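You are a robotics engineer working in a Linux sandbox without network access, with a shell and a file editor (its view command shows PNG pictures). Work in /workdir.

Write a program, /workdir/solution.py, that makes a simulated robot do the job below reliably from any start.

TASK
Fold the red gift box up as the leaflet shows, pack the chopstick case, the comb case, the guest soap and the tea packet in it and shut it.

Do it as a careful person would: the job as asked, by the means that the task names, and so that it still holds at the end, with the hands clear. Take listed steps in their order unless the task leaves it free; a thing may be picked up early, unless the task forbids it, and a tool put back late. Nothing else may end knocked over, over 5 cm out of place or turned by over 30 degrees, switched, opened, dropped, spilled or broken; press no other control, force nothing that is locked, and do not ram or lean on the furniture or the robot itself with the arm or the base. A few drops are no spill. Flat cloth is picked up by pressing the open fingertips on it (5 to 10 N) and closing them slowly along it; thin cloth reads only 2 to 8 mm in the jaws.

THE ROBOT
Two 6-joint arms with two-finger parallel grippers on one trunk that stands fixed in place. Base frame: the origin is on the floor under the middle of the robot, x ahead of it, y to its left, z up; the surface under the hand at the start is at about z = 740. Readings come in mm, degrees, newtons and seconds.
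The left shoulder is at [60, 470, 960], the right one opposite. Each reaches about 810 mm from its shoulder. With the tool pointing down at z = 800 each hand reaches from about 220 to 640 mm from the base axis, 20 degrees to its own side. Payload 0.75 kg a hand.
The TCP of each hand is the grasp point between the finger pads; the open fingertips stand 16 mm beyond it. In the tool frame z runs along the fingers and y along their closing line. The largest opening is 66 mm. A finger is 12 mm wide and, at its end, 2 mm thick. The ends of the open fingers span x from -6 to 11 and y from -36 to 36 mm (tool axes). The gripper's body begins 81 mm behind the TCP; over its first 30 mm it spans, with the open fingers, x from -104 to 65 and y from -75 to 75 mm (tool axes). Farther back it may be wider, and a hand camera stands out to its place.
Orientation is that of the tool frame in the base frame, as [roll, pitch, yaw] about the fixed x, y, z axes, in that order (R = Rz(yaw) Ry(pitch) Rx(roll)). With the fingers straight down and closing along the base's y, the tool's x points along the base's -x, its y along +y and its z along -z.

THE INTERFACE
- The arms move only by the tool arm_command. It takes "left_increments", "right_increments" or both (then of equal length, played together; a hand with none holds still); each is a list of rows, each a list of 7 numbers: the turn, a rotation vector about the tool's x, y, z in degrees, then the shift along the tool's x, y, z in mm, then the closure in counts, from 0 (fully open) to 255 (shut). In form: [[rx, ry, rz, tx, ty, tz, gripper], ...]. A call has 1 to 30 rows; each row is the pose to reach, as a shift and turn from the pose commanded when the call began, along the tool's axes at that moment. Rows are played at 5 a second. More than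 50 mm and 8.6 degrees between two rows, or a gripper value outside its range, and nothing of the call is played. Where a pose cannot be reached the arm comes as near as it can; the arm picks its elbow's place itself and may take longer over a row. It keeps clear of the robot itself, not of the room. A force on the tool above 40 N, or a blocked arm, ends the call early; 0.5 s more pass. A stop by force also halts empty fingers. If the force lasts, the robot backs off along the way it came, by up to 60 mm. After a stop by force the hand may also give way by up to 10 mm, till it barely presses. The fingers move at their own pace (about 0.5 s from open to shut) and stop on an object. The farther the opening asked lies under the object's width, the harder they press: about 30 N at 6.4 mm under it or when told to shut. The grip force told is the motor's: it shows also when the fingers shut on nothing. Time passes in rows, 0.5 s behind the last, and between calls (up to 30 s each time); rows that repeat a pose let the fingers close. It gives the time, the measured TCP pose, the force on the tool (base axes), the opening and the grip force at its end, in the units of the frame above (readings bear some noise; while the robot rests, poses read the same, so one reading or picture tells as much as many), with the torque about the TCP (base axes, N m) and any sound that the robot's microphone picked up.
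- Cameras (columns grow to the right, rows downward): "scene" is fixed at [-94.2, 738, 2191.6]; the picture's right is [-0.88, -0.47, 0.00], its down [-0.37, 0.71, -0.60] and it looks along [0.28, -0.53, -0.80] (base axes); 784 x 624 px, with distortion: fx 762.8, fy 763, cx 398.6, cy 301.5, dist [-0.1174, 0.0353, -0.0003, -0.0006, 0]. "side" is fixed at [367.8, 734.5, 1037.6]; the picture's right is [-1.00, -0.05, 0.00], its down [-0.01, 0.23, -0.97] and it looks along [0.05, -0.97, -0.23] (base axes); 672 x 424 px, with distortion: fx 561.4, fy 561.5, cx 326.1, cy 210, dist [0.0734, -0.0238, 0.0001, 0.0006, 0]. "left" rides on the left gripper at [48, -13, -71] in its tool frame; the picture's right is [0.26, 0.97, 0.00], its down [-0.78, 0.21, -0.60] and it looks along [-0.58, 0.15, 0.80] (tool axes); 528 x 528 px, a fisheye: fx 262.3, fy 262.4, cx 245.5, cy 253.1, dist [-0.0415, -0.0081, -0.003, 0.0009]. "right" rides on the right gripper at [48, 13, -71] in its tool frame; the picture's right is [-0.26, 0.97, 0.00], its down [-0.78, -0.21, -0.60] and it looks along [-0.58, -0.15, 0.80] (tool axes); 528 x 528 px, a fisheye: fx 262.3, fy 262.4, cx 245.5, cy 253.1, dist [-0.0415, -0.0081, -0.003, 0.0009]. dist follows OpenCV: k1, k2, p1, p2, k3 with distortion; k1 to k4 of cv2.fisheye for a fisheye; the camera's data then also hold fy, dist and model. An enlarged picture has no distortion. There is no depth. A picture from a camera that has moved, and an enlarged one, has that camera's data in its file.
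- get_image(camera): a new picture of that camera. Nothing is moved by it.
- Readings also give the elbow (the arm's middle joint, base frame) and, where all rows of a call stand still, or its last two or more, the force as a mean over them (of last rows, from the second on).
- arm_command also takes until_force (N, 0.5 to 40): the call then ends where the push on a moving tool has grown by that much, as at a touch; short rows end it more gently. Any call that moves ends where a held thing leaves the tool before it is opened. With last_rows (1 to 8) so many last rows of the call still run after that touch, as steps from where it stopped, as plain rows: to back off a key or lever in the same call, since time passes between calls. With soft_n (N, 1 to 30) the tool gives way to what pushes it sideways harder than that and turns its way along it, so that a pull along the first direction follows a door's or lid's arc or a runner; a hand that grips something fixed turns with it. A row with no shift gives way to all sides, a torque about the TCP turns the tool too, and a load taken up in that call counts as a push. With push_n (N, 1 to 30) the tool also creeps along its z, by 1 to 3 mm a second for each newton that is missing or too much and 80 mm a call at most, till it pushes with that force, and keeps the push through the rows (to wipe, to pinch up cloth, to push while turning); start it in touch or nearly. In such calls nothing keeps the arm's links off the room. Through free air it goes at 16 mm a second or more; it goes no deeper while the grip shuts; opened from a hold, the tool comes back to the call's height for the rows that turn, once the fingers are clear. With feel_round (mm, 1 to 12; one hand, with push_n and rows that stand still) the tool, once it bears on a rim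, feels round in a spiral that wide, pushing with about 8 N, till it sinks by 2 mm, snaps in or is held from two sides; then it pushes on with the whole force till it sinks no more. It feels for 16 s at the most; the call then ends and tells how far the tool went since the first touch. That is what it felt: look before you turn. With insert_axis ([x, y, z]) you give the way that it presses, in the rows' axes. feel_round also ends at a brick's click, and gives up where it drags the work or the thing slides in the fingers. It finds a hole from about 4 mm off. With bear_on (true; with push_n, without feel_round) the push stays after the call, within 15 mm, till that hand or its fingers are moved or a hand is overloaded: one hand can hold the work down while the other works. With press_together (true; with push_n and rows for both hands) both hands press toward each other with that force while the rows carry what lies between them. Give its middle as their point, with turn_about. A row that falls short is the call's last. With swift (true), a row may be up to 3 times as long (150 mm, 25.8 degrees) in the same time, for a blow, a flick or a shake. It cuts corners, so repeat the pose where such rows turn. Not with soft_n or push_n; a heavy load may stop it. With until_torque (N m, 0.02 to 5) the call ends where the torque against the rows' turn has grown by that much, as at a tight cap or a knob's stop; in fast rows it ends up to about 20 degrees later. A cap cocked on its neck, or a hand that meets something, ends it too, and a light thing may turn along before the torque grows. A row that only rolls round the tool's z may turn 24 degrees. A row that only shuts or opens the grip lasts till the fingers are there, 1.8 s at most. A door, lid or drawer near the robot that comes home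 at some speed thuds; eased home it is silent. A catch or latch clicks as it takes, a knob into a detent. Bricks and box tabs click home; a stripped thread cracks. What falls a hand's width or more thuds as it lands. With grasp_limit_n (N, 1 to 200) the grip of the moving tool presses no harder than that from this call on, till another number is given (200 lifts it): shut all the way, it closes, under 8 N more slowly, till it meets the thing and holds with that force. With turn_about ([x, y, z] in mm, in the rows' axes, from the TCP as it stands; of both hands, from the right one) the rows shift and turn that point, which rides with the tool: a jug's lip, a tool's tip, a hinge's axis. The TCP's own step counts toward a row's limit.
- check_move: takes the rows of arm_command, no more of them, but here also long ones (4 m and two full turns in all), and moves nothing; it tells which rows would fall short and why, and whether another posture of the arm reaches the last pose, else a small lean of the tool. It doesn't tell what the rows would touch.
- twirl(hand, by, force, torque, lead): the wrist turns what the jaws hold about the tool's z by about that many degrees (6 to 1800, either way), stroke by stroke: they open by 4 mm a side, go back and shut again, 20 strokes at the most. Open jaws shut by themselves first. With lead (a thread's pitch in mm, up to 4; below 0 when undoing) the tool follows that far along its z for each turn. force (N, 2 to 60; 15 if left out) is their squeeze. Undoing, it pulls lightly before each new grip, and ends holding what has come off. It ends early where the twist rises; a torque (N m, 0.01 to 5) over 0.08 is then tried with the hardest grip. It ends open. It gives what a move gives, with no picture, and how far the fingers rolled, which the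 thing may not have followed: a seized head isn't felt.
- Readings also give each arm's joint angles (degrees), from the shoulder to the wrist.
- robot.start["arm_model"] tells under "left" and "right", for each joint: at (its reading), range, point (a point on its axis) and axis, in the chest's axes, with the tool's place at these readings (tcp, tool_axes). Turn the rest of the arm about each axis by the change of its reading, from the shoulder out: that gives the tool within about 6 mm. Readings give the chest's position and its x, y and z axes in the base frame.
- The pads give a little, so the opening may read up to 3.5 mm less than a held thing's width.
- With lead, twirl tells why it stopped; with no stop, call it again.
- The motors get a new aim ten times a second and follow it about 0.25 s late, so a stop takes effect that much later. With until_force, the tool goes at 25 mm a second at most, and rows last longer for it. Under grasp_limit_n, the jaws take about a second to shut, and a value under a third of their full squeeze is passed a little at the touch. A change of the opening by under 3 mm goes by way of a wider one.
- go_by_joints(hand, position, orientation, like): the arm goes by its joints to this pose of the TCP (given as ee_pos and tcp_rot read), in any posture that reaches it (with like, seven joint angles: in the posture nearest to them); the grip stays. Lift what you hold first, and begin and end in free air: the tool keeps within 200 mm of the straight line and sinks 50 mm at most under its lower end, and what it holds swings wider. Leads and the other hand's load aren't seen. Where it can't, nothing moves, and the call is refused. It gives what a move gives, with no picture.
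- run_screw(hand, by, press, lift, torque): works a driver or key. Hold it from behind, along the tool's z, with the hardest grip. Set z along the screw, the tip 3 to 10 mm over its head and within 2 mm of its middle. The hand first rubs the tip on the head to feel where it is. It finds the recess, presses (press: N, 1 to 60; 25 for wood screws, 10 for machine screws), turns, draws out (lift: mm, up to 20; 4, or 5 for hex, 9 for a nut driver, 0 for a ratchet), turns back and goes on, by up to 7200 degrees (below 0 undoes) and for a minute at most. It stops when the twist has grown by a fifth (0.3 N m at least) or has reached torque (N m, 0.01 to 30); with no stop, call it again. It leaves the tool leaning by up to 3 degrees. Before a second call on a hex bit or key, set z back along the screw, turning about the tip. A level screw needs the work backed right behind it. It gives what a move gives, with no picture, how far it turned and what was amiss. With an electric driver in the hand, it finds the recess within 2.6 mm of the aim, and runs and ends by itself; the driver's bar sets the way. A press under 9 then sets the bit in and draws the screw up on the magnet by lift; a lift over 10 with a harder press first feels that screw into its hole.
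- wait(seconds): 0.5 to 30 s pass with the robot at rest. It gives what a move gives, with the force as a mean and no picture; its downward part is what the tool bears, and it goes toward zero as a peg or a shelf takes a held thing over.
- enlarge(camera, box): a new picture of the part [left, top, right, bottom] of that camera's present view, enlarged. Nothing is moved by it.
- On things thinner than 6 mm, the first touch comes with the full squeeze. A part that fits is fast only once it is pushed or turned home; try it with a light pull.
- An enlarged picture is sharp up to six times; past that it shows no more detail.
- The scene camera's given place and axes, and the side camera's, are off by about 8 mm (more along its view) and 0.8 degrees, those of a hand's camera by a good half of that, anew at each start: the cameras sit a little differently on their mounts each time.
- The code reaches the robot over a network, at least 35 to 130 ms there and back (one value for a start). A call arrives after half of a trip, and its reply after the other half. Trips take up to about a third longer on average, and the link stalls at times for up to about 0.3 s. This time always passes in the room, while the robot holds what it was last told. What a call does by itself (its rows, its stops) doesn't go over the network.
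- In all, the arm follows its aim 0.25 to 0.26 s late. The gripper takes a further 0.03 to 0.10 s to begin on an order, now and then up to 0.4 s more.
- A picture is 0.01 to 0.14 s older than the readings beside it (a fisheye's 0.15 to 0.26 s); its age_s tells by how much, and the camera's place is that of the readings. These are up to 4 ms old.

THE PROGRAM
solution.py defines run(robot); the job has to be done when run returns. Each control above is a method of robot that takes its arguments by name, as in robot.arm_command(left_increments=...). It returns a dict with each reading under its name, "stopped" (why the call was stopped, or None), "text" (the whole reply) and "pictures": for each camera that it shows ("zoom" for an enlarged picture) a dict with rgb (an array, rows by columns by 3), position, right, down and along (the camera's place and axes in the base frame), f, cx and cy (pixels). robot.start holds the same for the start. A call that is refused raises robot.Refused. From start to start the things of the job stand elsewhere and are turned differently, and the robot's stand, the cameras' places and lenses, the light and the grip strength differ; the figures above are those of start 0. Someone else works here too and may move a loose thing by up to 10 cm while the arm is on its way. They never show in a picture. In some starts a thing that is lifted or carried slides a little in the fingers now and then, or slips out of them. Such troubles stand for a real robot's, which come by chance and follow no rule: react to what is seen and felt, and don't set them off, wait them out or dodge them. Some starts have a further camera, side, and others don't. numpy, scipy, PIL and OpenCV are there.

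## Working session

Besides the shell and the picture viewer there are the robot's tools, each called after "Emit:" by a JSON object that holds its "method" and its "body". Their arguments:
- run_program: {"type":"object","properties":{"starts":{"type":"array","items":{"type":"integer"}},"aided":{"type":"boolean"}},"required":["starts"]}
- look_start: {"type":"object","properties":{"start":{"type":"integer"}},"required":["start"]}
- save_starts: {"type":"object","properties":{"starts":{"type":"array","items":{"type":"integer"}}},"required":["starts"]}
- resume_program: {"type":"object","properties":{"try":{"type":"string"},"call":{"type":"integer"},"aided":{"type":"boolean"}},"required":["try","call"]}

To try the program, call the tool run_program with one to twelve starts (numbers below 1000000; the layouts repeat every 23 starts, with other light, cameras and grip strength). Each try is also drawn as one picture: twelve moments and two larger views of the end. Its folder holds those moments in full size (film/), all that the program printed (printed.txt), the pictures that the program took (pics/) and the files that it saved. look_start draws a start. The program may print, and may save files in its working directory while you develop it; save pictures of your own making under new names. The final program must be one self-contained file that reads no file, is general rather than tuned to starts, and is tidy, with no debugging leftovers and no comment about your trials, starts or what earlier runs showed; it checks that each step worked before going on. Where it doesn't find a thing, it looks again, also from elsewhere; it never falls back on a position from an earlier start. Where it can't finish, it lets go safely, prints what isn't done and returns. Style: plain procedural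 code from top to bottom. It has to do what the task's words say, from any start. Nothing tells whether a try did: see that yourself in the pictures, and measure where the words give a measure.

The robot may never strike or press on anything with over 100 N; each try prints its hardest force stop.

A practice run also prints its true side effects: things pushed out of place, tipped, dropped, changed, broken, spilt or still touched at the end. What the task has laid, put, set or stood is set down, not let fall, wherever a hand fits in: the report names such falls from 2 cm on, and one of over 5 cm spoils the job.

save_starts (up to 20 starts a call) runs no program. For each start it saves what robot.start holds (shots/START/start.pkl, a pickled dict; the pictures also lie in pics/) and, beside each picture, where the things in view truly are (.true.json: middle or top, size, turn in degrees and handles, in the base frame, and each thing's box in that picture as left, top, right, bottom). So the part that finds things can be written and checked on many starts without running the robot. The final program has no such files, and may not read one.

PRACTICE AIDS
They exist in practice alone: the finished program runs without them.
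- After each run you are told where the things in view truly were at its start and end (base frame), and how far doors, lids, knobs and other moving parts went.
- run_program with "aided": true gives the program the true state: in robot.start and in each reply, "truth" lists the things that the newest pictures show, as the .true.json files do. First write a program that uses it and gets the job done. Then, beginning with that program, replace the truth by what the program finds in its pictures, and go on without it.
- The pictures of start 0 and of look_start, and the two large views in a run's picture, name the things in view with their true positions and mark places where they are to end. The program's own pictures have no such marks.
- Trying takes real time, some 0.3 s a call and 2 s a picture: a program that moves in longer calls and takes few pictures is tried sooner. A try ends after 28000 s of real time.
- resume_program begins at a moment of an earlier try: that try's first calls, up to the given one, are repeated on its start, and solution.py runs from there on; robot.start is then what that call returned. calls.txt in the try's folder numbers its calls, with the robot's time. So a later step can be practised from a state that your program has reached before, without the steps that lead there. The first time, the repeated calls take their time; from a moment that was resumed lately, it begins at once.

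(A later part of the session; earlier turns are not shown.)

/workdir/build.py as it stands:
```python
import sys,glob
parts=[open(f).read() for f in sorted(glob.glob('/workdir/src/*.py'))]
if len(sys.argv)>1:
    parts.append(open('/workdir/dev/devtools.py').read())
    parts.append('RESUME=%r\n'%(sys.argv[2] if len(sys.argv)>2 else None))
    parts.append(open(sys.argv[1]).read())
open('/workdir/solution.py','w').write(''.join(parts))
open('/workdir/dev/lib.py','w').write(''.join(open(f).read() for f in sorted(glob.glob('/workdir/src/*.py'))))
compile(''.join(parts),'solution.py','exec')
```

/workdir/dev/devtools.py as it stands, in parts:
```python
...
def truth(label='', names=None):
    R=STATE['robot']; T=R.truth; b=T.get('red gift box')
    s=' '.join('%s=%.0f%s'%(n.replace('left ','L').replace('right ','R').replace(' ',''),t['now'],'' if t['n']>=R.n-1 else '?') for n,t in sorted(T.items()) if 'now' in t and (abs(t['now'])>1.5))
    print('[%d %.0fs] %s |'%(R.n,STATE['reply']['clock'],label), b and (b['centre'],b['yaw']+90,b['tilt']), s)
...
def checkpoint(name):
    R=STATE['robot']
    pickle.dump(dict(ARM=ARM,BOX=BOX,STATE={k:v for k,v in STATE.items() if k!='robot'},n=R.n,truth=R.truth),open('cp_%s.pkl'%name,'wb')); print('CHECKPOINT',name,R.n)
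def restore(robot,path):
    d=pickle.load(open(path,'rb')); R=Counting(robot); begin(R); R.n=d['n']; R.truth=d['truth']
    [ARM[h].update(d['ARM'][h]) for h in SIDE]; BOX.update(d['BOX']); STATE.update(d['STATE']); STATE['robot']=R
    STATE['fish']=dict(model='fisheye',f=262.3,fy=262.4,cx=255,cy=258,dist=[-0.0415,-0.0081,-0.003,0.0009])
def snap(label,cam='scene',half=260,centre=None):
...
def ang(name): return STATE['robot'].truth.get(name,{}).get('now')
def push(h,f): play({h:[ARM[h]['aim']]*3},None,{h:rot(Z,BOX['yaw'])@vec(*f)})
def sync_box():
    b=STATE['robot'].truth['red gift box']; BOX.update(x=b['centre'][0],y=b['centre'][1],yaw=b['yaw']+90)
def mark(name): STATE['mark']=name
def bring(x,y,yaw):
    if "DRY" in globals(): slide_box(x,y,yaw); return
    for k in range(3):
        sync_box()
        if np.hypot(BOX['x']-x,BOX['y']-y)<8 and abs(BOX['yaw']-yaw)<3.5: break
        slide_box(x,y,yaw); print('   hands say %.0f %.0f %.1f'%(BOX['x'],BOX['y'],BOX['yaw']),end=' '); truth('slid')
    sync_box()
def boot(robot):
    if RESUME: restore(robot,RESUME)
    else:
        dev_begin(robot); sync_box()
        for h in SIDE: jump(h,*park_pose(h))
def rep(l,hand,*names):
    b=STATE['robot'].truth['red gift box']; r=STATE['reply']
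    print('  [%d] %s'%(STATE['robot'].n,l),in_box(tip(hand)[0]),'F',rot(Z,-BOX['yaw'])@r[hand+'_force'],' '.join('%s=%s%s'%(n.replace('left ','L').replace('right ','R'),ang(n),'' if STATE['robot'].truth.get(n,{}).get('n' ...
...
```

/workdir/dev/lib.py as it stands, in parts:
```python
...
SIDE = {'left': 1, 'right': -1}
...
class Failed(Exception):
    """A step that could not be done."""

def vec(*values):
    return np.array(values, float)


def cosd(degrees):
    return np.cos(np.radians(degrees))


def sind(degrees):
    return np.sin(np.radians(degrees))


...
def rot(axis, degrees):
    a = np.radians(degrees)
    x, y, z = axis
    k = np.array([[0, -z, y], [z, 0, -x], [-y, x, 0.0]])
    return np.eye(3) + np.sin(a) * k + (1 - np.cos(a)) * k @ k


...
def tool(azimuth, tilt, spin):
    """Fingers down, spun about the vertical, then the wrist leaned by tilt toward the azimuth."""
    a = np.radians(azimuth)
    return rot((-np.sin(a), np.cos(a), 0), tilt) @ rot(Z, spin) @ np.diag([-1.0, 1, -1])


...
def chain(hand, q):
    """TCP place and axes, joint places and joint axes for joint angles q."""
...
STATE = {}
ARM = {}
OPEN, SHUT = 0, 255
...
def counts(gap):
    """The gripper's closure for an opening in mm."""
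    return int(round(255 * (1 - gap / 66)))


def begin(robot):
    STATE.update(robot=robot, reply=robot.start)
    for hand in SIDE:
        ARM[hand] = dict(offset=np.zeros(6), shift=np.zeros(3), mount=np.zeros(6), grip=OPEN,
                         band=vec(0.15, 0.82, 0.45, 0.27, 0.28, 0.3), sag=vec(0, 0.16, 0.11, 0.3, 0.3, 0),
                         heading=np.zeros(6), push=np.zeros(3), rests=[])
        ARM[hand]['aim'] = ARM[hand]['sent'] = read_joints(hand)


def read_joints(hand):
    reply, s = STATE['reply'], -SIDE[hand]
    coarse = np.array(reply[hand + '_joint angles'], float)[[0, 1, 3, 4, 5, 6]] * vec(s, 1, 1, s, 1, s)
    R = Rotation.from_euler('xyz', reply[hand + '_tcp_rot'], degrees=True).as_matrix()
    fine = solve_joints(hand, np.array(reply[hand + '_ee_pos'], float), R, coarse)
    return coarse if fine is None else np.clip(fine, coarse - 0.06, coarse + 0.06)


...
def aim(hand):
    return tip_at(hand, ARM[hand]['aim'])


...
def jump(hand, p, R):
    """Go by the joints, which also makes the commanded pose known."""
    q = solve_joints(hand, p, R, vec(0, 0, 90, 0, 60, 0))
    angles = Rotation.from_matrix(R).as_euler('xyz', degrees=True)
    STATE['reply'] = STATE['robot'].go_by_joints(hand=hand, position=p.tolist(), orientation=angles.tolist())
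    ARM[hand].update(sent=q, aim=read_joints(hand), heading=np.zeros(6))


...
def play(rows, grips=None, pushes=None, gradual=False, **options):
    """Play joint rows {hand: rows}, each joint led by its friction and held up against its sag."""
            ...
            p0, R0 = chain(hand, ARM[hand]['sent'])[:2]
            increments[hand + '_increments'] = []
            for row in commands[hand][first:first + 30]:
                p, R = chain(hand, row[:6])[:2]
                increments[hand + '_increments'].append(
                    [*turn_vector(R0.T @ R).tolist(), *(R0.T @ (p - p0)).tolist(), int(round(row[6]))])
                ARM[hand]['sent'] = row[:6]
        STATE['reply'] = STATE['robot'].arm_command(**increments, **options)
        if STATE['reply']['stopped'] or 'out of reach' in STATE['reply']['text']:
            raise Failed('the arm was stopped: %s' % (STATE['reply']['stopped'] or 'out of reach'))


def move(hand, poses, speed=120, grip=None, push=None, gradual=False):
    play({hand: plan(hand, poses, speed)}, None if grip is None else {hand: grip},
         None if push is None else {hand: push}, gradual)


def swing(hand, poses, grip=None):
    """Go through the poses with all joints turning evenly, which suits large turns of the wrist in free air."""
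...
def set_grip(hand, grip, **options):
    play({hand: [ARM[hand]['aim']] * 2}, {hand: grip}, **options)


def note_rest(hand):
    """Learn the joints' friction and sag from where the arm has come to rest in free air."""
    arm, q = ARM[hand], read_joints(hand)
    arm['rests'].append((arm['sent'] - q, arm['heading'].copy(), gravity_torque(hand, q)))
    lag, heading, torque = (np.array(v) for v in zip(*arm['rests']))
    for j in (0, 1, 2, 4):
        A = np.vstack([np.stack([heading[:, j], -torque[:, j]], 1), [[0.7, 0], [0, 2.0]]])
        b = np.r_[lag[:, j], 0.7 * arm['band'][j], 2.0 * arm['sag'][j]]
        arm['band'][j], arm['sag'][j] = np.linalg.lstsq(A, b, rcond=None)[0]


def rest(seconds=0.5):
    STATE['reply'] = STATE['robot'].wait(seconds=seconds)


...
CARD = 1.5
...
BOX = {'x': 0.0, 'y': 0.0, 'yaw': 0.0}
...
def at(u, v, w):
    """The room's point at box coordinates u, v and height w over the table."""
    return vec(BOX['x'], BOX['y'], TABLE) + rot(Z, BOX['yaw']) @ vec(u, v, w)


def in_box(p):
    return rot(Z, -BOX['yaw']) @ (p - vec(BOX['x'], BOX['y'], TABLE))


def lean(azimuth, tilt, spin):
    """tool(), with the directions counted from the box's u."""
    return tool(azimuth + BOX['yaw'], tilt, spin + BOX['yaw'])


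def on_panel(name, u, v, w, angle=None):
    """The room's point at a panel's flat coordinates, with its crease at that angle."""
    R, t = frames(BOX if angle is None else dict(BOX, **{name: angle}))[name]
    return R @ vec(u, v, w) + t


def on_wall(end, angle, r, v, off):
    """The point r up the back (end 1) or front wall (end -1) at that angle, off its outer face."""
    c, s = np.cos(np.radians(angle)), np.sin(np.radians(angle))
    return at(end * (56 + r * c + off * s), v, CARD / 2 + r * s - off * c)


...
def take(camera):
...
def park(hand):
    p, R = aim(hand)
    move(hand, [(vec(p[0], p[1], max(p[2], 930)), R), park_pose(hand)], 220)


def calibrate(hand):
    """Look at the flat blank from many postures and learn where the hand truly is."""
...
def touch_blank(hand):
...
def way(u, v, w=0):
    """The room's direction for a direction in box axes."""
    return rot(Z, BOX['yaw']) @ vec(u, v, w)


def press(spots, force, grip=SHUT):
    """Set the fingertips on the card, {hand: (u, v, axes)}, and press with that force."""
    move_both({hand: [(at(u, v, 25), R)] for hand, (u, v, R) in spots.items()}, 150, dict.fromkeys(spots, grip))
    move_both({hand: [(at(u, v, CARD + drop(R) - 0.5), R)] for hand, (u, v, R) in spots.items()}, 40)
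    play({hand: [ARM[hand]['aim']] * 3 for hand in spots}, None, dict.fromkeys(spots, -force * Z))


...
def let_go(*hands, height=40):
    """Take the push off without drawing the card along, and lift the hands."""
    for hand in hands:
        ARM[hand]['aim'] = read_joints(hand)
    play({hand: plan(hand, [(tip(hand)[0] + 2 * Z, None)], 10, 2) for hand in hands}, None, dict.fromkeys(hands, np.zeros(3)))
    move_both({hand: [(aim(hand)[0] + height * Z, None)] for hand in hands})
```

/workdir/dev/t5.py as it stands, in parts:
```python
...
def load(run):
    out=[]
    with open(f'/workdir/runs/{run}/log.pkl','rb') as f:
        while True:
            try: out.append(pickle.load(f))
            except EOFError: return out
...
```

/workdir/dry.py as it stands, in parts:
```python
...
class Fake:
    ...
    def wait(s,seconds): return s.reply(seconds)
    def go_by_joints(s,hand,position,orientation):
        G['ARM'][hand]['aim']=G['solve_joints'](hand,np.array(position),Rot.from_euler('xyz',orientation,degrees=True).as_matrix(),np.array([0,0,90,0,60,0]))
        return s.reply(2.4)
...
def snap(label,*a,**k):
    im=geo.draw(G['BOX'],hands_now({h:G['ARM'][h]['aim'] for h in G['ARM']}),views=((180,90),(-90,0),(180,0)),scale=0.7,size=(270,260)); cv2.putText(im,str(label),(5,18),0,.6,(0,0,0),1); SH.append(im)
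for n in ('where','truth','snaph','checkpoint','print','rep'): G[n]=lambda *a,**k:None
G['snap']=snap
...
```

View /workdir/pics/v.png

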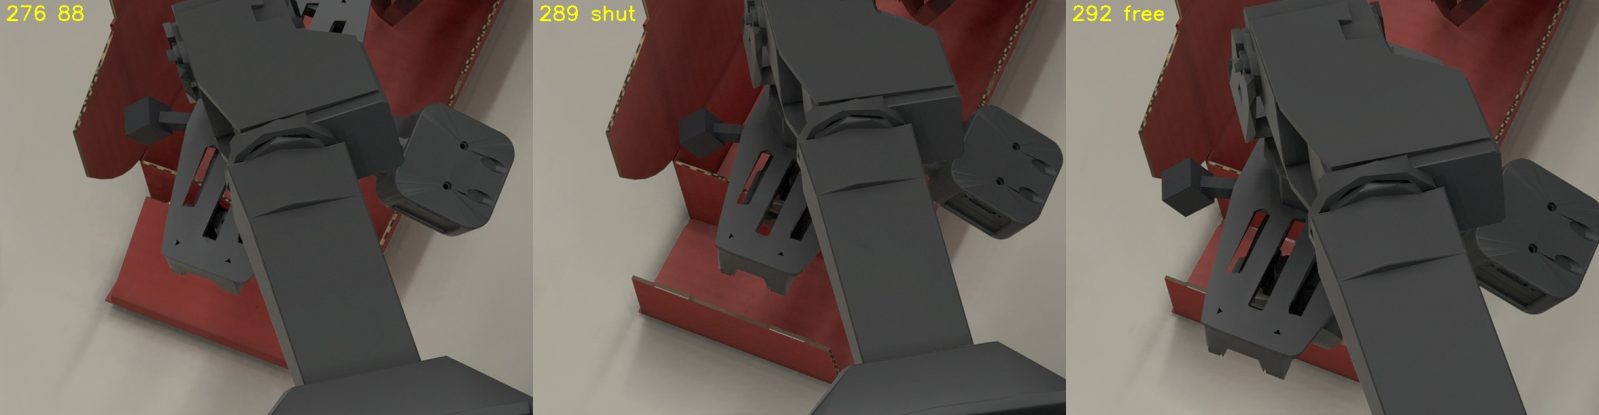

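```bash
cd /workdir
cat > dev/x9.py <<'E'
def run(robot):
    boot(robot); hand='left'
    if 'DRY' in globals():
        BOX.update({'x':382,'y':-95,'yaw':0,'right top':38,'right inner':39,'back':85,'front':82,'left back ear':90,'left front ear':88,'left top':68,'left inner':12}); swing('left',[(at(-40,200,150),lean(90,0,180))]); swing('right',[(at(-10,-72,2),lean(-135,8,160))],130)
    side_pass(hand)
def side_pass(hand,u=-8):
    s=SIDE[hand]; ahead=way(0,-s); N=[hand+' '+n for n in ('outer','top','inner')]; spin=180; which=1
    def finger(x,z,tilt,gap,du=0):
        R=lean(90*s,tilt,spin)
        return at(u+du,s*(100.5-x),z)+which*gap/2*R[:,1]*np.sign(R[:,1]@ahead),R
    def go(label,x,z,tilt,gap,speed=40,du=0,push=None):
        move(hand,[finger(x,z,tilt,gap,du)],speed,counts(gap),push,True); rep(label,hand,*N)
    def state(a,b,c=0): BOX.update({N[0]:a,N[1]:b,N[2]:c})
    def clamp(outer,total,r=36): return finger(-58*cosd(outer)-r*cosd(total),58*sind(outer)+r*sind(total)+1,90-total,0)
    sync_box(); mark('grasp')
    move(hand,[clamp(2,82,85)],grip=counts(30)); move(hand,[clamp(2,82)],60); set_grip(hand,SHUT); rep('shut',hand,*N); mark('raise')
    for a,t in ((15,92),(30,98),(52,100),(22,98)): state(a,t-a); move(hand,[clamp(a,t)],40); rep('raise %d'%a,hand,*N)
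    set_grip(hand,OPEN); rep('open',hand,*N); take('scene'); rep('open',hand,*N)
    checkpoint('J'); mark('under'); state(20,68,12)
    go('under',-70,12,22,66); go('under',-55,13,25,66); mark('outer')
    for a in (35,50,65,78,88):
        state(a,68,12); r=52; go('outer %d'%a,-r*cosd(a)-sind(a),r*sind(a)-cosd(a),27,66)
    snap('88',half=130,centre=at(0,s*100,40)); mark('roll')
    for d,z,T,gap in ((-10,50,27,50),(0,38,25,50),(30,28,15,42),(60,22,5,26),(75,19,2,16),(90,18,0,8)):
        state(88,90,d); go('roll %d'%d,-1,z,T,gap,20); take('scene'); rep('   ',hand,*N,'front','back')
    set_grip(hand,SHUT); rep('shut',hand,*N); rest(2); snap('shut',half=130,centre=at(0,s*100,40))
    set_grip(hand,counts(30)); rep('open',hand,*N); move(hand,[(aim(hand)[0]+70*Z,None),(at(-100,250,150),None)]); snap('free',half=130,centre=at(0,s*100,40)); checkpoint('K')
E
python3 build.py dev/x9.py && python3 dry.py 9; python3 build.py dev/x9.py /workdir/runs/045_start9/cp_I.pkl
```

```text
dry ok, time 55
 
grasp 
raise 
under 
outer 
roll 
```

Emit:
{"method": "resume_program", "body": {"try": "045_start9", "call": 292, "aided": true}}

```text
start 9: the program crashed; ended at 508 s after 28 calls; force stops 0; side effects: gift box is still touched; gift box left side is still touched; picture: runs/046_start9/film.png
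truly, at the start (base frame, mm): red gift box middle [362.0, -110.0, 741.0], turned -92.0 degrees; chopstick case middle [322.0, 215.0, 748.0], turned -45.0 degrees; red gift box inside top [366.0, -110.0, 742.0], turned -92.0 degrees; comb case middle [309.0, -510.0, 748.0], turned -144.0 degrees; guest soap middle [538.0, 106.0, 749.0], turned 88.0 degrees; tea packet middle [552.0, -375.0, 749.0], turned 98.0 degrees; red gift box right inner wall middle [357.0, -300.0, 741.0], turned to 0.0 degrees (shut 90.0, open 0.0); red gift box right wall top middle [358.0, -270.0, 741.0], turned to 0.0 degrees (shut 90.0, open 0.0); red gift box left front ear middle [283.0, 15.0, 741.0], turned to -0.0 degrees (shut 90.0, open 0.0); red gift box right outer wall middle [359.0, -239.0, 741.0], turned to 0.0 degrees (shut 90.0, open 0.0); red gift box left outer wall middle [366.0, 20.0, 741.0], turned to 0.0 degrees (shut 90.0, open 0.0); red gift box left wall top middle [367.0, 51.0, 741.0], turned to 0.0 degrees (shut 90.0, open 0.0); red gift box right back ear middle [442.0, -235.0, 741.0], turned to 0.0 degrees (shut 90.0, open 0.0); red gift box left inner wall middle [367.0, 81.0, 741.0], turned to 0.0 degrees (shut 90.0, open 0.0); red gift box right front ear middle [276.0, -230.0, 741.0], turned to -0.0 degrees (shut 90.0, open 0.0); red gift box front wall middle [278.0, -107.0, 741.0], turned to 0.0 degrees (shut 90.0, open 0.0)
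truly, at the end (base frame, mm): red gift box middle [383.0, -96.0, 741.0], turned -91.0 degrees; chopstick case middle [322.0, 215.0, 748.0], turned -45.0 degrees; red gift box inside top [387.0, -96.0, 742.0], turned -91.0 degrees; comb case middle [309.0, -510.0, 748.0], turned -144.0 degrees; guest soap middle [538.0, 106.0, 749.0], turned 88.0 degrees; tea packet middle [552.0, -375.0, 749.0], turned 98.0 degrees; red gift box left inner wall middle [385.0, 0.0, 770.0], turned to 90.4 degrees (shut 90.0, open 0.0); red gift box left outer wall middle [385.0, 5.0, 770.0], turned to 89.5 degrees (shut 90.0, open 0.0); red gift box left front ear middle [351.0, 3.0, 770.0], turned to 89.5 degrees (shut 90.0, open 0.0); red gift box left wall top middle [385.0, 3.0, 798.0], turned to 89.8 degrees (shut 90.0, open 0.0); red gift box left back ear middle [419.0, 2.0, 770.0], turned to 89.5 degrees (shut 90.0, open 0.0); red gift box right outer wall middle [381.0, -225.0, 742.0], turned to 1.8 degrees (shut 90.0, open 0.0); red gift box right front ear middle [322.0, -218.0, 768.0], turned to -1.2 degrees (shut 90.0, open 0.0); red gift box front wall middle [325.0, -95.0, 769.0], turned to 84.7 degrees (shut 90.0, open 0.0); red gift box right wall top middle [380.0, -256.0, 744.0], turned to 37.3 degrees (shut 90.0, open 0.0); red gift box right back ear middle [440.0, -220.0, 768.0], turned to -0.9 degrees (shut 90.0, open 0.0)
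truly, parts that move: red gift box right inner wall turns from 90 (shut) to 0 (open) degrees: 0 at the start, 0 to 38.6 on the way, 38.5 at the end; red gift box right wall top turns from 90 (shut) to 0 (open) degrees: 0 at the start, 0 to 37.4 on the way, 37.3 at the end; red gift box left front ear turns from 90 (shut) to 0 (open) degrees: -0 at the start, -0 to 95.8 on the way, 89.5 at the end; red gift box right outer wall turns from 90 (shut) to 0 (open) degrees: 0 at the start, 0 to 1.8 on the way, 1.8 at the end; red gift box left outer wall turns from 90 (shut) to 0 (open) degrees: 0 at the start, -0.1 to 91.1 on the way, 89.5 at the end; red gift box left wall top turns from 90 (shut) to 0 (open) degrees: 0 at the start, -0.6 to 130.3 on the way, 89.8 at the end; red gift box right back ear turns from 90 (shut) to 0 (open) degrees: 0 at the start, -1 to 0 on the way, -0.9 at the end; red gift box left inner wall turns from 90 (shut) to 0 (open) degrees: 0 at the start, 0 to 90.4 on the way, 90.4 at the end
.6] F [-7.7 10.2  2.7] Louter=89.7 Ltop=75.0 Linner=14.1 [383.0, -95.0, 741.0] -1.0 0 gap 50.4
  [313]     [-5.2 78.9 49.6] F [-7.7 10.2  2.7] Louter=89.7 Ltop=75.1 Linner=14.1 front=81.8 back=83.8? [383.0, -95.0, 741.0] -1.0 0 gap 50.4
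  [314] roll 30 [-5.  80.3 36.1] F [-6.2 10.5  3.4] Louter=91.1 Ltop=79.4 Linner=36.1 [383.0, -95.0, 741.0] -1.0 0 gap 42.3
  [315]     [-5.  80.3 36.1] F [-6.2 10.5  3.4] Louter=91.1 Ltop=79.5 Linner=36.1 front=82.5 back=83.8? [383.0, -95.0, 741.0] -1.0 0 gap 42.3
  [316] roll 60 [-4.9 88.  26.5] F [-6.6 12.3  2.9] Louter=90.5 Ltop=85.6 Linner=62.8 [383.0, -96.0, 741.0] -1.0 0 gap 25.4
  [317]     [-4.9 88.  26.5] F [-6.6 12.3  2.9] Louter=90.4 Ltop=85.9 Linner=62.5 front=83.3 back=83.8? [383.0, -96.0, 741.0] -1.0 0 gap 25.4
  [318] roll 75 [-6.1 92.7 21.9] F [-8.  11.5  2.3] Louter=89.0 Ltop=91.3 Linner=70.4 [383.0, -96.0, 741.0] -1.0 0 gap 19.4
  [319]     [-6.1 92.7 21.9] F [-8.  11.5  2.3] Louter=89.0 Ltop=91.4 Linner=69.5 front=84.3 back=83.8? [383.0, -96.0, 741.0] -1.0 0 gap 19.4
STOPPED 320 stopped in row 2 (left hand): the held thing left the tool; the commanded pose is now the measured one
  TEXT 320 heard: click, click
Traceback (most recent call last):
  File "solution.py", line 693, in run
    side_pass(hand)
    ~~~~~~~~~^^^^^^
  File "solution.py", line 713, in side_pass
    state(88,90,d); go('roll %d'%d,-1,z,T,gap,20); take('scene'); rep('   ',hand,*N,'front','back')
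                    ~~^^^^^^^^^^^^^^^^^^^^^^^^^^^
  File "solution.py", line 700, in go
    move(hand,[finger(x,z,tilt,gap,du)],speed,counts(gap),push,True); rep(label,hand,*N)
    ~~~~^^^^^^^^^^^^^^^^^^^^^^^^^^^^^^^^^^^^^^^^^^^^^^^^^^^^^^^^^^^^
  File "solution.py", line 248, in move
    play({hand: plan(hand, poses, speed)}, None if grip is None else {hand: grip},
    ~~~~^^^^^^^^^^^^^^^^^^^^^^^^^^^^^^^^^^^^^^^^^^^^^^^^^^^^^^^^^^^^^^^^^^^^^^^^^^
  File "solution.py", line 244, in play
    raise Failed('the arm was stopped: %s' % (STATE['reply']['stopped'] or 'out of reach'))
<run_path>.Failed: the arm was stopped: stopped in row 2 (left hand): the held thing left the tool; the commanded pose is now the measured one
```

```bash
cd /workdir
head -22 runs/046_start9/printed.txt; tail -5 runs/046_start9/calls.txt | cut -c1-400; python3 - <<'E'
import pickle,numpy as np
np.set_printoptions(precision=1,suppress=True,linewidth=200)
f=open('runs/046_start9/log.pkl','rb'); L=[]
while True:
    try: L.append(pickle.load(f))
    except EOFError: break
for n,k,d in L[-3:]:
    print(n,k); [print('  ',h,d[h]['sent'],d[h]['q'],d[h]['F'],d[h]['gap']) for h in d]
E
```

```text
  [295] shut [ -8.3 162.2  39.1] F [-3.5  6.   3.3] Louter=1.5 Ltop=73.7 Linner=8.2 [382.0, -95.0, 741.0] -1.0 0 gap 0.7
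  [296] raise 15 [ -8.2 154.6  52.2] F [-8.1 11.1  0. ] Louter=14.3 Ltop=69.2 Linner=8.9 [382.0, -95.0, 741.0] -1.0 0 gap 0.6
  [297] raise 30 [ -8.3 145.6  66.5] F [-8.1 12.1  0.1] Louter=29.2 Ltop=59.6 Linner=8.9 [382.0, -95.0, 741.0] -1.0 0 gap 0.6
  [298] raise 52 [ -8.2 129.7  83.7] F [-9.5 14.6 -0.5] Louter=50.6 Ltop=41.7 Linner=7.6 [382.0, -95.0, 742.0] -1.0 0 gap 0.6
  [299] raise 22 [ -8.2 149.7  55.4] F [ 10.2 -14.   -3.8] Louter=17.9 Ltop=69.0 Linner=11.5 [382.0, -95.0, 741.0] -1.0 0 gap 0.6
  [300] open [ -9.5 149.4  55.3] F [ 5.8 -6.1 -3.7] Louter=17.8 Ltop=68.0 Linner=11.5 [382.0, -95.0, 741.0] -1.0 0 gap 65.9
  [301] open [ -9.5 149.4  55.3] F [ 5.8 -6.1 -3.7] Louter=17.8 Ltop=68.0 Linner=11.5 [382.0, -95.0, 741.0] -1.0 0 gap 65.9
CHECKPOINT J 301
  [302] under [ -8.5 140.4  21.3] F [ 8.3 -8.8 -5.5] Louter=17.8 Ltop=68.0 Linner=11.5 [382.0, -95.0, 741.0] -1.0 0 gap 65.9
  [303] under [ -8.6 127.   26.5] F [-4.7  6.1  3.6] Louter=17.8 Ltop=68.0 Linner=11.5 [382.0, -95.0, 741.0] -1.0 0 gap 65.8
  [304] outer 35 [ -7.7 115.5  40.3] F [-0.1  0.8 -6.3] Louter=34.0 Ltop=67.7 Linner=11.5 [382.0, -95.0, 741.0] -1.0 0 gap 65.9
  [305] outer 50 [ -7.5 106.9  50.2] F [-0.1  0.  -7.1] Louter=47.7 Ltop=67.7 Linner=11.5 [382.0, -95.0, 741.0] -1.0 0 gap 65.9
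  [306] outer 65 [-6.9 96.3 60. ] F [-6.5  9.4  0.8] Louter=62.2 Ltop=67.6 Linner=11.5 [382.0, -95.0, 741.0] -1.0 0 gap 65.9
  [307] outer 78 [-6.9 84.9 64.7] F [-7.2 10.4  1.6] Louter=75.5 Ltop=67.6 Linner=11.5 [382.0, -95.0, 741.0] -1.0 0 gap 65.9
  [308] outer 88 [-6.9 75.5 66.6] F [-7.5  9.8  1.3] Louter=86.2 Ltop=67.6 Linner=11.5 [382.0, -95.0, 741.0] -1.0 0 gap 65.9
[309 499s] 88 | ([382.0, -95.0, 741.0], -1.0, 0) back=84? front=81 Lbackear=90 Lfrontear=89 Linner=12 Louter=86 Ltop=68 Rinner=38? Router=2 Rtop=37
  [310] roll -10 [-6.6 78.7 61.3] F [ 7.5 -9.2 -4.2] Louter=90.3 Ltop=65.9 Linner=11.5 [383.0, -95.0, 741.0] -1.0 0 gap 50.4
  [311]     [-6.6 78.7 61.3] F [ 7.5 -9.2 -4.2] Louter=90.3 Ltop=65.9 Linner=11.5 front=81.3 back=83.8? [383.0, -95.0, 741.0] -1.0 0 gap 50.4
  [312] roll 0 [-5.2 78.9 49.6] F [-7.7 10.2  2.7] Louter=89.7 Ltop=75.0 Linner=14.1 [383.0, -95.0, 741.0] -1.0 0 gap 50.4
  [313]     [-5.2 78.9 49.6] F [-7.7 10.2  2.7] Louter=89.7 Ltop=75.1 Linner=14.1 front=81.8 back=83.8? [383.0, -95.0, 741.0] -1.0 0 gap 50.4
  [314] roll 30 [-5.  80.3 36.1] F [-6.2 10.5  3.4] Louter=91.1 Ltop=79.4 Linner=36.1 [383.0, -95.0, 741.0] -1.0 0 gap 42.3
  [315]     [-5.  80.3 36.1] F [-6.2 10.5  3.4] Louter=91.1 Ltop=79.5 Linner=36.1 front=82.5 back=83.8? [383.0, -95.0, 741.0] -1.0 0 gap 42.3
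316 505.1 s arm_command
317 505.2 s get_image
318 506.7 s arm_command
319 506.8 s get_image
320 508.3 s arm_command
316 arm_command
   left [-56.6  52.1  59.   -2.3  62.2 124.2] [-56.3  52.2  60.1  -2.2  61.6 124.2] [-6.6, 12.3, 2.9] 25.4
   right [  45.6   34.   106.2   -4.5   36.1 -114.9] [  45.5   32.7  105.8   -4.7   36.  -114.7] [-0.8, -1.8, 25.2] 31.5
318 arm_command
   left [-57.   53.6  56.6  -0.4  65.5 123. ] [-56.8  54.   57.4  -0.4  65.4 122.9] [-8.0, 11.5, 2.3] 19.4
   right [  45.6   34.   106.2   -4.5   36.1 -114.9] [  45.5   32.7  105.8   -4.7   36.  -114.7] [-0.7, -2.2, 25.2] 31.5
320 arm_command
   left [-57.2  54.4  55.2   0.8  67.8 122.4] [-57.   54.8  56.    0.8  67.8 122.4] [-1.1, 1.7, -1.5] 6.9
   right [  45.6   34.   106.2   -4.5   36.1 -114.9] [  45.5   32.7  105.8   -4.7   36.  -114.7] [-2.2, -0.7, 3.7] 32.3
```

View /workdir/runs/046_start9/film.png

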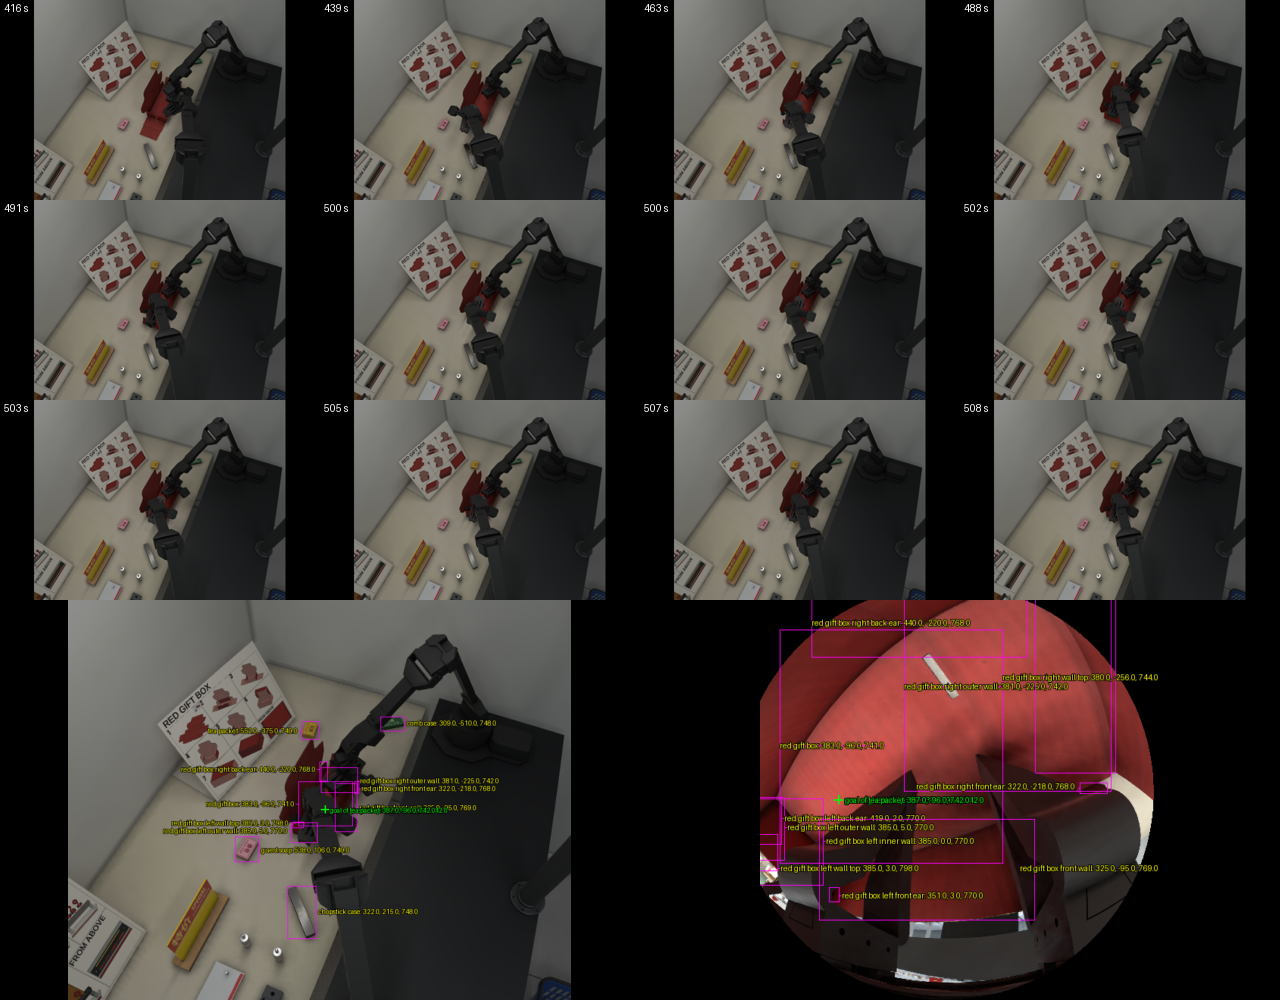

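```bash
cd /workdir; python3 - <<'E'
p='src/a_kin.py'; s=open(p).read()
s=s.replace('''def vec(*values):''','''class Stopped(Failed):
    """A move that the robot ended early."""


def vec(*values):''',1); open(p,'w').write(s)
p='src/b_arm.py'; s=open(p).read()
s=s.replace("STATE.update(robot=robot, reply=robot.start)","STATE.update(robot=robot, reply=robot.start, clicks=0)")
s=s.replace("heading=np.zeros(6), push=np.zeros(3), rests=[])","heading=np.zeros(6), push=np.zeros(3), rests=[], adrift=False)")
s=s.replace('''    STATE['reply'] = STATE['robot'].go_by_joints(hand=hand, position=p.tolist(), orientation=angles.tolist())
    ARM[hand].update(sent=q, aim=read_joints(hand), heading=np.zeros(6))
''','''    STATE['reply'] = STATE['robot'].go_by_joints(hand=hand, position=p.tolist(), orientation=angles.tolist(),
                                                 like=STATE['reply'][hand + '_joint angles'])
    ARM[hand].update(sent=q, aim=read_joints(hand), heading=np.zeros(6), adrift=False)


def regain(hand):
    """In free air, make the commanded pose known again if a stop has changed it."""
    if ARM[hand]['adrift']:
        jump(hand, *chain(hand, ARM[hand]['sent'])[:2])
''')
s=s.replace('''        if STATE['reply']['stopped'] or 'out of reach' in STATE['reply']['text']:
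            raise Failed('the arm was stopped: %s' % (STATE['reply']['stopped'] or 'out of reach'))
''','''        STATE['clicks'] += sum(line.count('click') for line in STATE['reply']['text'].splitlines() if 'heard' in line)
        if STATE['reply']['stopped']:
            for hand in SIDE:
                q = read_joints(hand)
                ARM[hand].update(sent=q, aim=q, heading=np.zeros(6), push=np.zeros(3), adrift=True)
            raise Stopped(STATE['reply']['stopped'])
''')
s=s.replace('''def note_rest(hand):''','''def push(hand, force):
    """Lean on what the hand touches with this force, without going anywhere."""
    play({hand: [ARM[hand]['aim']] * 3}, None, {hand: force})


def withdraw(hand, distance, speed=120, grip=None):
    """Draw the hand back along its fingers."""
    p, R = aim(hand)
    move(hand, [(p - distance * R[:, 2], R)], speed, grip, np.zeros(3))


def note_rest(hand):''')
open(p,'w').write(s)
p='dev/devtools.py'; s=open(p).read()
s=s.replace("def push(h,f): play({h:[ARM[h]['aim']]*3},None,{h:rot(Z,BOX['yaw'])@vec(*f)})\n","def look(*a,**k): sync_box()\n")
s=s.replace("STATE['robot']=R\n","STATE['robot']=R; STATE.setdefault('clicks',0)\n")
s+='''def state(**k): BOX.update({n.replace('_',' '):v for n,v in k.items()})
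def flap(hand,a,b,c=0): BOX.update({hand+' outer':a,hand+' top':b,hand+' inner':c})
def repf(l,hand): rep(l,hand,*[hand+' '+n for n in ('outer','top','inner')])
def phase(name):
    """checkpoint; True if the phase is to be run"""
    global SKIP
    if SKIP and name!=SKIP: return False
    if not SKIP and 'DRY' not in globals(): checkpoint(name)
    SKIP=None; mark(name); return True
'''
open(p,'w').write(s)
p='build.py'; s=open(p).read()
s=s.replace("    parts.append(open(sys.argv[1]).read())","    parts.append('SKIP=%r\\n'%(sys.argv[2].split('cp_')[1][:-4] if len(sys.argv)>2 else None))\n    parts.append(open(sys.argv[1]).read())")
s=s.replace("open('/workdir/dev/lib.py','w').write(''.join(open(f).read() for f in sorted(glob.glob('/workdir/src/*.py'))))","open('/workdir/dev/lib.py','w').write(''.join(l for f in sorted(glob.glob('/workdir/src/*.py')) for l in open(f) if not l.rstrip().endswith('#dev')))")
open(p,'w').write(s)
E
cat > src/h_fold.py <<'E'


# ---------------------------------------------------------------- folding the tray

def flap_pose(hand, x, z, tilt, gap, spin=0, u=-8):
    """The hand leaned outward, its outer fingertip x inside the side's crease and z over the table."""
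    s = SIDE[hand]
    return at(u, s * (100.5 - x), z) + gap / 2 * way(0, -s * cosd(tilt), sind(tilt)), lean(90 * s, tilt, spin)


def trace(hand, steps, speed, spin=0, u=-8, force=None):
    """Lead the outer fingertip through the steps (x, z, tilt, gap)."""
    for x, z, tilt, gap in steps:
        move(hand, [flap_pose(hand, x, z, tilt, gap, spin, u)], speed, counts(gap),
             None if force is None else force * way(0, -SIDE[hand]), gradual=True)
        repf('%d %d' % (x, z), hand)  #dev


def round_knee(angle, radius, tilt, gap):
    """The step that has the fingertip on the inner wall while that swings about the flat outer wall's end."""
    return -57.5 - radius * cosd(angle) - sind(angle), radius * sind(angle) - 1.5 * cosd(angle), tilt, gap


def lift_flap(hand):
    """Stroke the side flap's edge off the table, hook under it and stand the inner wall up."""
    swing(hand, [flap_pose(hand, -150, 70, 3, 66)], OPEN)
    for tilt, start, reach, force in ((3, -121.5, -115.3, 8), (28, -122.3, -113.3, 4)):
        level = 1.3 * (tilt > 3)
        move(hand, [flap_pose(hand, start, 8 + level, tilt, 66, 0, -2)])
        trace(hand, [(start, level - 2, tilt, 66)], 30, u=-2)
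        trace(hand, [(reach, level - 1.5, tilt, 66)], 15, force=force)
        if tilt == 3:
            trace(hand, [(reach, 6, tilt, 66)], 15)
            trace(hand, [(start - 1, 6, tilt, 66)], 30, force=0)
    for angle, tilt, gap, force in ((8, 26, 66, 3), (16, 20, 66, 2), (30, 10, 66, 0), (50, 8, 50, 0)):
        flap(hand, 2, angle)  #dev
        trace(hand, [round_knee(angle, 56.2 - angle / 7, tilt, gap)], 30, force=force)


def take_handle():
    """Pinch the right inner wall upright, to tip the blank by it."""
    flap('right', 2, 80)  #dev
    trace('right', [round_knee(70, 46, 8, 36), round_knee(90, 40, 2, 24), (-63.5, 21, 0, 10)], 40, u=0)
    return at(0, -160, 21), lean(-90, 0, 0)


def crease_walls():
    """Pin the front and then the back wall and tip the rest of the blank, so that each keeps a slope."""
    p0, R0 = take_handle()
    for name, end, before, most, pin in (('front', -1, 20, 50, (-102, 25, lean(92, 30, -90))),
                                         ('back', 1, 29, 74, (104, 70, lean(92, 33, 5)))):
        mark('crease ' + name)  #dev
        R1, crease = rot(way(0, -end), before) @ R0, at(56 * end, 0, CARD / 2)

        def tip_through(first, last):
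            turns = [rot(way(0, end), angle) for angle in np.linspace(first, last, 6)[1:]]
            move('right', [(crease + Q @ (p0 - crease), Q @ R1) for Q in turns], 50)
            rep('tip %d' % last, 'right', name, 'right outer', 'right top', 'right inner')  #dev

        set_grip('right', counts(10))
        move('right', [(p0, R1)], 60)
        set_grip('right', SHUT)
        let_go('left')
        press({'left': pin}, 14)
        free = 0.535 * (most - 8.5)
        tip_through(0, most)
        rest(2)
        tip_through(most, free)
        let_go('left', height=30)
        move('left', [(aim('left')[0] + way(0, 130, 90), None)])
        tip_through(free, 0)
        BOX[name] = free
        if end < 0:
            press({'left': (0, 60, lean(92, 30, -30))}, 14)
    hold_left_flap()
    set_grip('right', counts(30))
    move('right', [(p0 + way(-15, -25, 30), None), (p0 + way(-30, -30, 75), None)], 60)
    flap('right', 2, 47)  #dev


def hold_left_flap():
    move('left', [(at(0, 158, 70), lean(88, 40, -90))], grip=OPEN)
    press({'left': (0, 158, lean(88, 40, -90))}, 22, OPEN)


def raise_back_wall():
    """Take the lid's side between the open jaws and swing it far over, so that the back wall stays upright."""
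    def fork(angle, off=-12, skew=25, dip=2, r=112):
        return on_wall(1, angle, r, -84, off), rot(way(0, -1), angle) @ lean(skew - 90, 90 - dip, skew + 180)

    p, R = fork(BOX['back'], -13, 15, 7)
    move('right', [(at(-10, -200, 120), lean(-90, 15, -70)), (at(110, -200, 120), lean(-80, 50, -150)),
                   (p + way(0, -70, 40), R), (p + way(0, -70, 0), R)], grip=OPEN)
    move('right', [(p, R)], 60)
    set_grip('right', 160)
    move('right', [fork(45, skew=20), fork(62), fork(80), fork(98), fork(115, skew=28, dip=0),
                   fork(135, -12, 30, -5, 118), fork(151, -12, 32, -12, 122)], 60)
    rep('over', 'right', 'back', 'lid')  #dev
    rest(30)
    move('right', [fork(130, skew=30, dip=-3), fork(105, dip=0), fork(82, 0)], 60)
    BOX['back'] = 84
    withdraw('right', 85, grip=80)


def raise_front_wall():
    """Hook one finger under the front wall's edge and fold it far over, so that it stays upright."""
    def hook(angle, depth, gap):
        R = lean(180, 16, 90)
        p = on_wall(-1, angle, 56.6, -30, 0.75) + depth * R[:, 2] if angle < 70 \
            else on_wall(-1, angle, 56.6 - depth, -30, 0.75)
        return p + gap / 2 * way(cosd(16), 0, sind(16)), R

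    p, R = hook(BOX['front'], 18, 66)
    swing('right', [(at(-60, -230, 150), lean(-90, 10, 0)), (p + way(-5, 0) - 60 * R[:, 2], R)], OPEN)
    move('right', [(p + way(-5, 0), R)], 50)
    move('right', [(p, R)], 20)
    move('right', [hook(30, 16, 66), hook(45, 13, 66), hook(70, 10, 66), hook(90, 10, 66)], 40)
    set_grip('right', 60)
    move('right', [hook(angle, 10, 50) for angle in (110, 130, 150)], 40)
    rep('over', 'right', 'front')  #dev
    rest(30)
    move('right', [hook(angle, 10, 50) for angle in (125, 100, 72)], 60)
    BOX['front'] = 85
    move('right', [(aim('right')[0] + 60 * Z, None)])


def hold_inside():
    """Press on the floor with the right hand, whose flank then keeps the front wall from tipping in."""
    R = lean(-90, 0, 180)
    swing('right', [(at(-25, -70, 110), R)], 60)
    move('right', [(at(-25, -70, 25), R)])
    press({'right': (-34, -70, R)}, 20, 60)


def fold_ear(hand, wall):
    """Push the ear far round with the shut fingertips; each step is (angle, height, distance, azimuth, tilt, spin)."""
    s, end, name = SIDE[hand], 1 if wall == 'back' else -1, '%s %s ear' % (hand, wall)
    mark(name)  #dev
    if wall == 'back':
        steps = ((0, 25, 14, 76, 52, 0), (15, 24, 6, 80, 52, 0), (40, 22, 6, 85, 51, 0), (80, 16, 6, 90, 48, 0),
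                 (110, 14, 6, 96, 48, 0), (135, 14, 6, 99, 48, 0), (150, 14, 5, 100, 48, 0))
    else:
        steps = ((0, 20, 14, 165, 24, 0), (15, 20, 6, 160, 24, -5), (40, 18, 6, 145, 22, -40),
                 (80, 16, 6, 120, 20, -100), (110, 14, 6, 90, 22, -150), (135, 14, 6, 75, 24, -170),
                 (150, 14, 5, 65, 24, -175))

    def poses(steps, more=0):
        return [(on_panel(name, end * (56 + (36 if name == 'right back ear' else height)), s * 138.5, -off - more, angle),
                 lean(s * azimuth, tilt, s * spin)) for angle, height, off, azimuth, tilt, spin in steps]

    p, R = poses(steps)[0]
    swing(hand, [(p + 70 * Z, R)], SHUT)
    move(hand, [(p, R)], 80)
    if 'DRY' in globals():  #dev
        for st in steps[1:]: globals()['steps'](hand, name, [(st[0], poses([st])[0])], 50)  #dev
    move(hand, poses(steps[-1:] if 'DRY' in globals() else steps[1:]), 50)
    rep('over', hand, name, wall)  #dev
    rest(10)
    BOX[name] = 88
    move(hand, poses(steps[-2:2:-1], 3), 80)
    move(hand, [(aim(hand)[0] + way(0, 15 * s) - 70 * aim(hand)[1][:, 2], None)])
    rep('out', hand, name, wall)  #dev


def right_the_back_wall():
    R = lean(90, 50, 0)
    move('left', [(at(40, 185, 115), R), (on_wall(1, 68, 120, 170, 17), R), (on_wall(1, 68, 120, 124, 17), R)])
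    move('left', [(on_wall(1, angle, 120, 124, 17), R) for angle in (80, 91, 78)], 50)
    move('left', [(on_wall(1, 78, 120, 175, 14), R)])
    swing('left', [(at(-20, 200, 110), lean(110, 25, 0))])


def right_the_front_wall():
    R = lean(160, 22, -30)
    swing('left', [(on_wall(-1, 66, 45, 82, 10) + 60 * Z, R)])
    move('left', [(on_wall(-1, 66, 45, 82, 10), R)])
    move('left', [(on_wall(-1, angle, 45, 82, off), R) for angle, off in ((80, 6), (90, 5), (72, 8))], 50)
    move('left', [(aim('left')[0] + 70 * Z, R)])


def fold_knee(hand):
    """Fold the standing inner wall down onto the outer one, so that it keeps a right angle to it."""
    steps = [round_knee(*step) for step in ((70, 47, 8, 40), (90, 46, 12, 40), (110, 44, 18, 40), (130, 42, 25, 40),
                                            (150, 40, 30, 28), (163, 38, 30, 14))]
    for step, a in zip(steps, (70, 90, 110, 130, 150, 163)):  #dev
        flap(hand, 2, a); trace(hand, [step], 50)  #dev
    rest(10)
    flap(hand, 2, 85)  #dev
    trace(hand, [round_knee(130, 42, 25, 40), round_knee(100, 46, 18, 40), round_knee(70, 50, 15, 50)], 70)
    move(hand, [(aim(hand)[0] + 50 * Z, None)])


def roll_side(hand):
    """Lift the outer wall, stand it up with one finger and roll the inner wall down with the other."""
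    def clamp(outer, inner, r=36):
        return flap_pose(hand, -58 * cosd(outer) - r * cosd(inner), 58 * sind(outer) + r * sind(inner) + 1,
                         90 - inner, 0, 180)

    mark('pinch')  #dev
    swing(hand, [clamp(2, 84, 85)], counts(40))
    move(hand, [clamp(2, 84)], 60)
    set_grip(hand, SHUT)
    move(hand, [clamp(15, 92), clamp(30, 98), clamp(52, 100), clamp(22, 100)], 40)
    set_grip(hand, OPEN)
    flap(hand, 18, 82); mark('under')  #dev
    trace(hand, [(-70, 12, 20, 66), (-55, 13, 22, 66)], 50, 180)
    for angle in (35, 50, 65, 78, 88):
        flap(hand, angle, 82); mark('outer')  #dev
        trace(hand, [(-52 * cosd(angle) - sind(angle), 52 * sind(angle) - cosd(angle), 25, 66)], 40, 180)
    flap(hand, 90, 90, 80); mark('roll')  #dev
    STATE['clicks'] = 0
    try:
        trace(hand, [(-2, 50, 25, 50), (-1, 38, 24, 50), (-1, 28, 15, 42), (-1, 22, 5, 26), (-6, 19, 0, 17)], 20, 180)
    except Stopped:
        pass
    set_grip(hand, SHUT)
    repf('shut', hand); print('clicks', STATE['clicks'])  #dev
    flap(hand, 90, 90, 90)  #dev


def carry_box(hand, x, y, yaw):
    """Draw the box over the table by the side wall that the hand holds."""
    p, R = aim(hand)
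    spot, Q = in_box(p), rot(Z, yaw - BOX['yaw'])
    BOX.update(x=x, y=y, yaw=yaw)
    move(hand, [(at(*spot), Q @ R)], 60)
    push(hand, -4 * Z)
E
cat > dev/y1.py <<'E'
def run(robot):
    boot(robot)
    if phase('cal'):
        for h in SIDE: print(h,calibrate(h)); park(h)
        for h in SIDE: print(touch_blank(h)); park(h)
    if phase('slide'):
        bring(378,-92,0)
    if phase('lift'):
        move('right',[(at(0,-200,110),None)]); press({'left':(0,10,tool(90,35,10))},18); look(); lift_flap('right')
    if phase('crease'):
        crease_walls(); snap('creased')
    if phase('back'):
        look(); raise_back_wall(); take('scene'); truth('back')
    if phase('front'):
        look(); raise_front_wall(); snap('walls')
    if phase('ears'):
        look(); hold_inside(); let_go('left'); move('left',[(at(30,190,90),None)]); look()
        fold_ear('left','back'); mark('erect'); right_the_back_wall(); fold_ear('left','front'); mark('erect2'); right_the_front_wall(); snap('ears')
    if phase('leftflap'):
        look(); lift_flap('left'); mark('knee'); fold_knee('left'); take('scene'); repf('free','left')
    if phase('leftroll'):
        look(); roll_side('left'); snap('left')
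    if phase('carry'):
        let_go('right',height=70); move('right',[(at(-30,-150,130),None)]); regain('right'); carry_box('left',400,30,-8); swing('right',[(at(20,-190,130),lean(-90,20,0))]); truth('carried')
    if phase('rightears'):
        look(); fold_ear('right','back'); swing('right',[(at(-20,-200,120),lean(-110,25,0))]); fold_ear('right','front'); snap('ears')
    if phase('rightflap'):
        look(); swing('right',[flap_pose('right',-125,90,10,66)],OPEN); trace('right',[(-122,22,10,66),(-105,22,10,66),round_knee(50,44,8,50)],60); fold_knee('right'); take('scene'); repf('free','right')
    if phase('rightroll'):
        look(); roll_side('right'); snap('right')
    phase('pack')
E
sed -i "s/'checkpoint','print','rep')/'checkpoint','print','rep','repf')/" dry.py
python3 build.py dev/y1.py && python3 dry.py 9
```

```text
Traceback (most recent call last):
  File "/workdir/dry.py", line 61, in <module>
    try: G['run'](f); print('dry ok, time',round(f.t))
         ~~~~~~~~^^^
  File "/workdir/solution.py", line 953, in run
    boot(robot)
    ~~~~^^^^^^^
  File "/workdir/solution.py", line 932, in boot
    for h in SIDE: jump(h,*park_pose(h))
                   ~~~~^^^^^^^^^^^^^^^^^
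  File "/workdir/solution.py", line 170, in jump
    STATE['reply'] = STATE['robot'].go_by_joints(hand=hand, position=p.tolist(), orientation=angles.tolist(),
                     ~~~~~~~~~~~~~~~~~~~~~~~~~~~^^^^^^^^^^^^^^^^^^^^^^^^^^^^^^^^^^^^^^^^^^^^^^^^^^^^^^^^^^^^^
  File "/workdir/solution.py", line 879, in g
    s.n+=1; r=f(**kw); s.eat(r)
              ~^^^^^^
TypeError: Fake.go_by_joints() got an unexpected keyword argument 'like'
```

```bash
cd /workdir; sed -i 's/def go_by_joints(s,hand,position,orientation)/def go_by_joints(s,hand,position,orientation,like=None)/' dry.py; python3 dry.py 9
```

```text
dry ok, time 477
cal 
slide 
lift 
crease 
crease front Lrail/plate:15  !! right PITCH 24 STEP 20  !! left PITCH 24
crease back   !! right SH 61 PITCH 20 STEP 28  !! left SH 61
back Rrail/table:17
front Rrail/plate:16
ears 
left back ear Lwrist/board:-1 Lrail/table:16
left back ear 15 Lrail/table:17
left back ear 40 Lrail/table:19
left back ear 80 
left back ear 110 
left back ear 135 Lrail/table:19  !! left PITCH 25
left back ear 150 Lrail/table:18 Ldummy/board:16  !! left PITCH 24
erect Ldummy/board:20 Lrail/board:9
left front ear 
left front ear 15 
left front ear 40 
left front ear 80   !! left PITCH 26
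left front ear 110 
left front ear 135 
left front ear 150 
erect2 Lfish/plate:18
leftflap 
knee 
pinch 
under 
outer 
roll Lrail/Rrail:15
carry Lrail/Rrail:16
right back ear 
right back ear 15 
right back ear 40 
right back ear 80 
right back ear 110 Rrail/rightinner:2
right back ear 135 Rrail/rightinner:-4  !! right PITCH 24
right back ear 150 Rrail/rightinner:-2  !! right PITCH 23
right front ear 
right front ear 15 
right front ear 40   !! right PITCH 24
right front ear 80   !! right PITCH 21
right front ear 110   !! right PITCH 24
right front ear 135 
right front ear 150   !! right PITCH 23
rightflap   !! right PITCH 24
```

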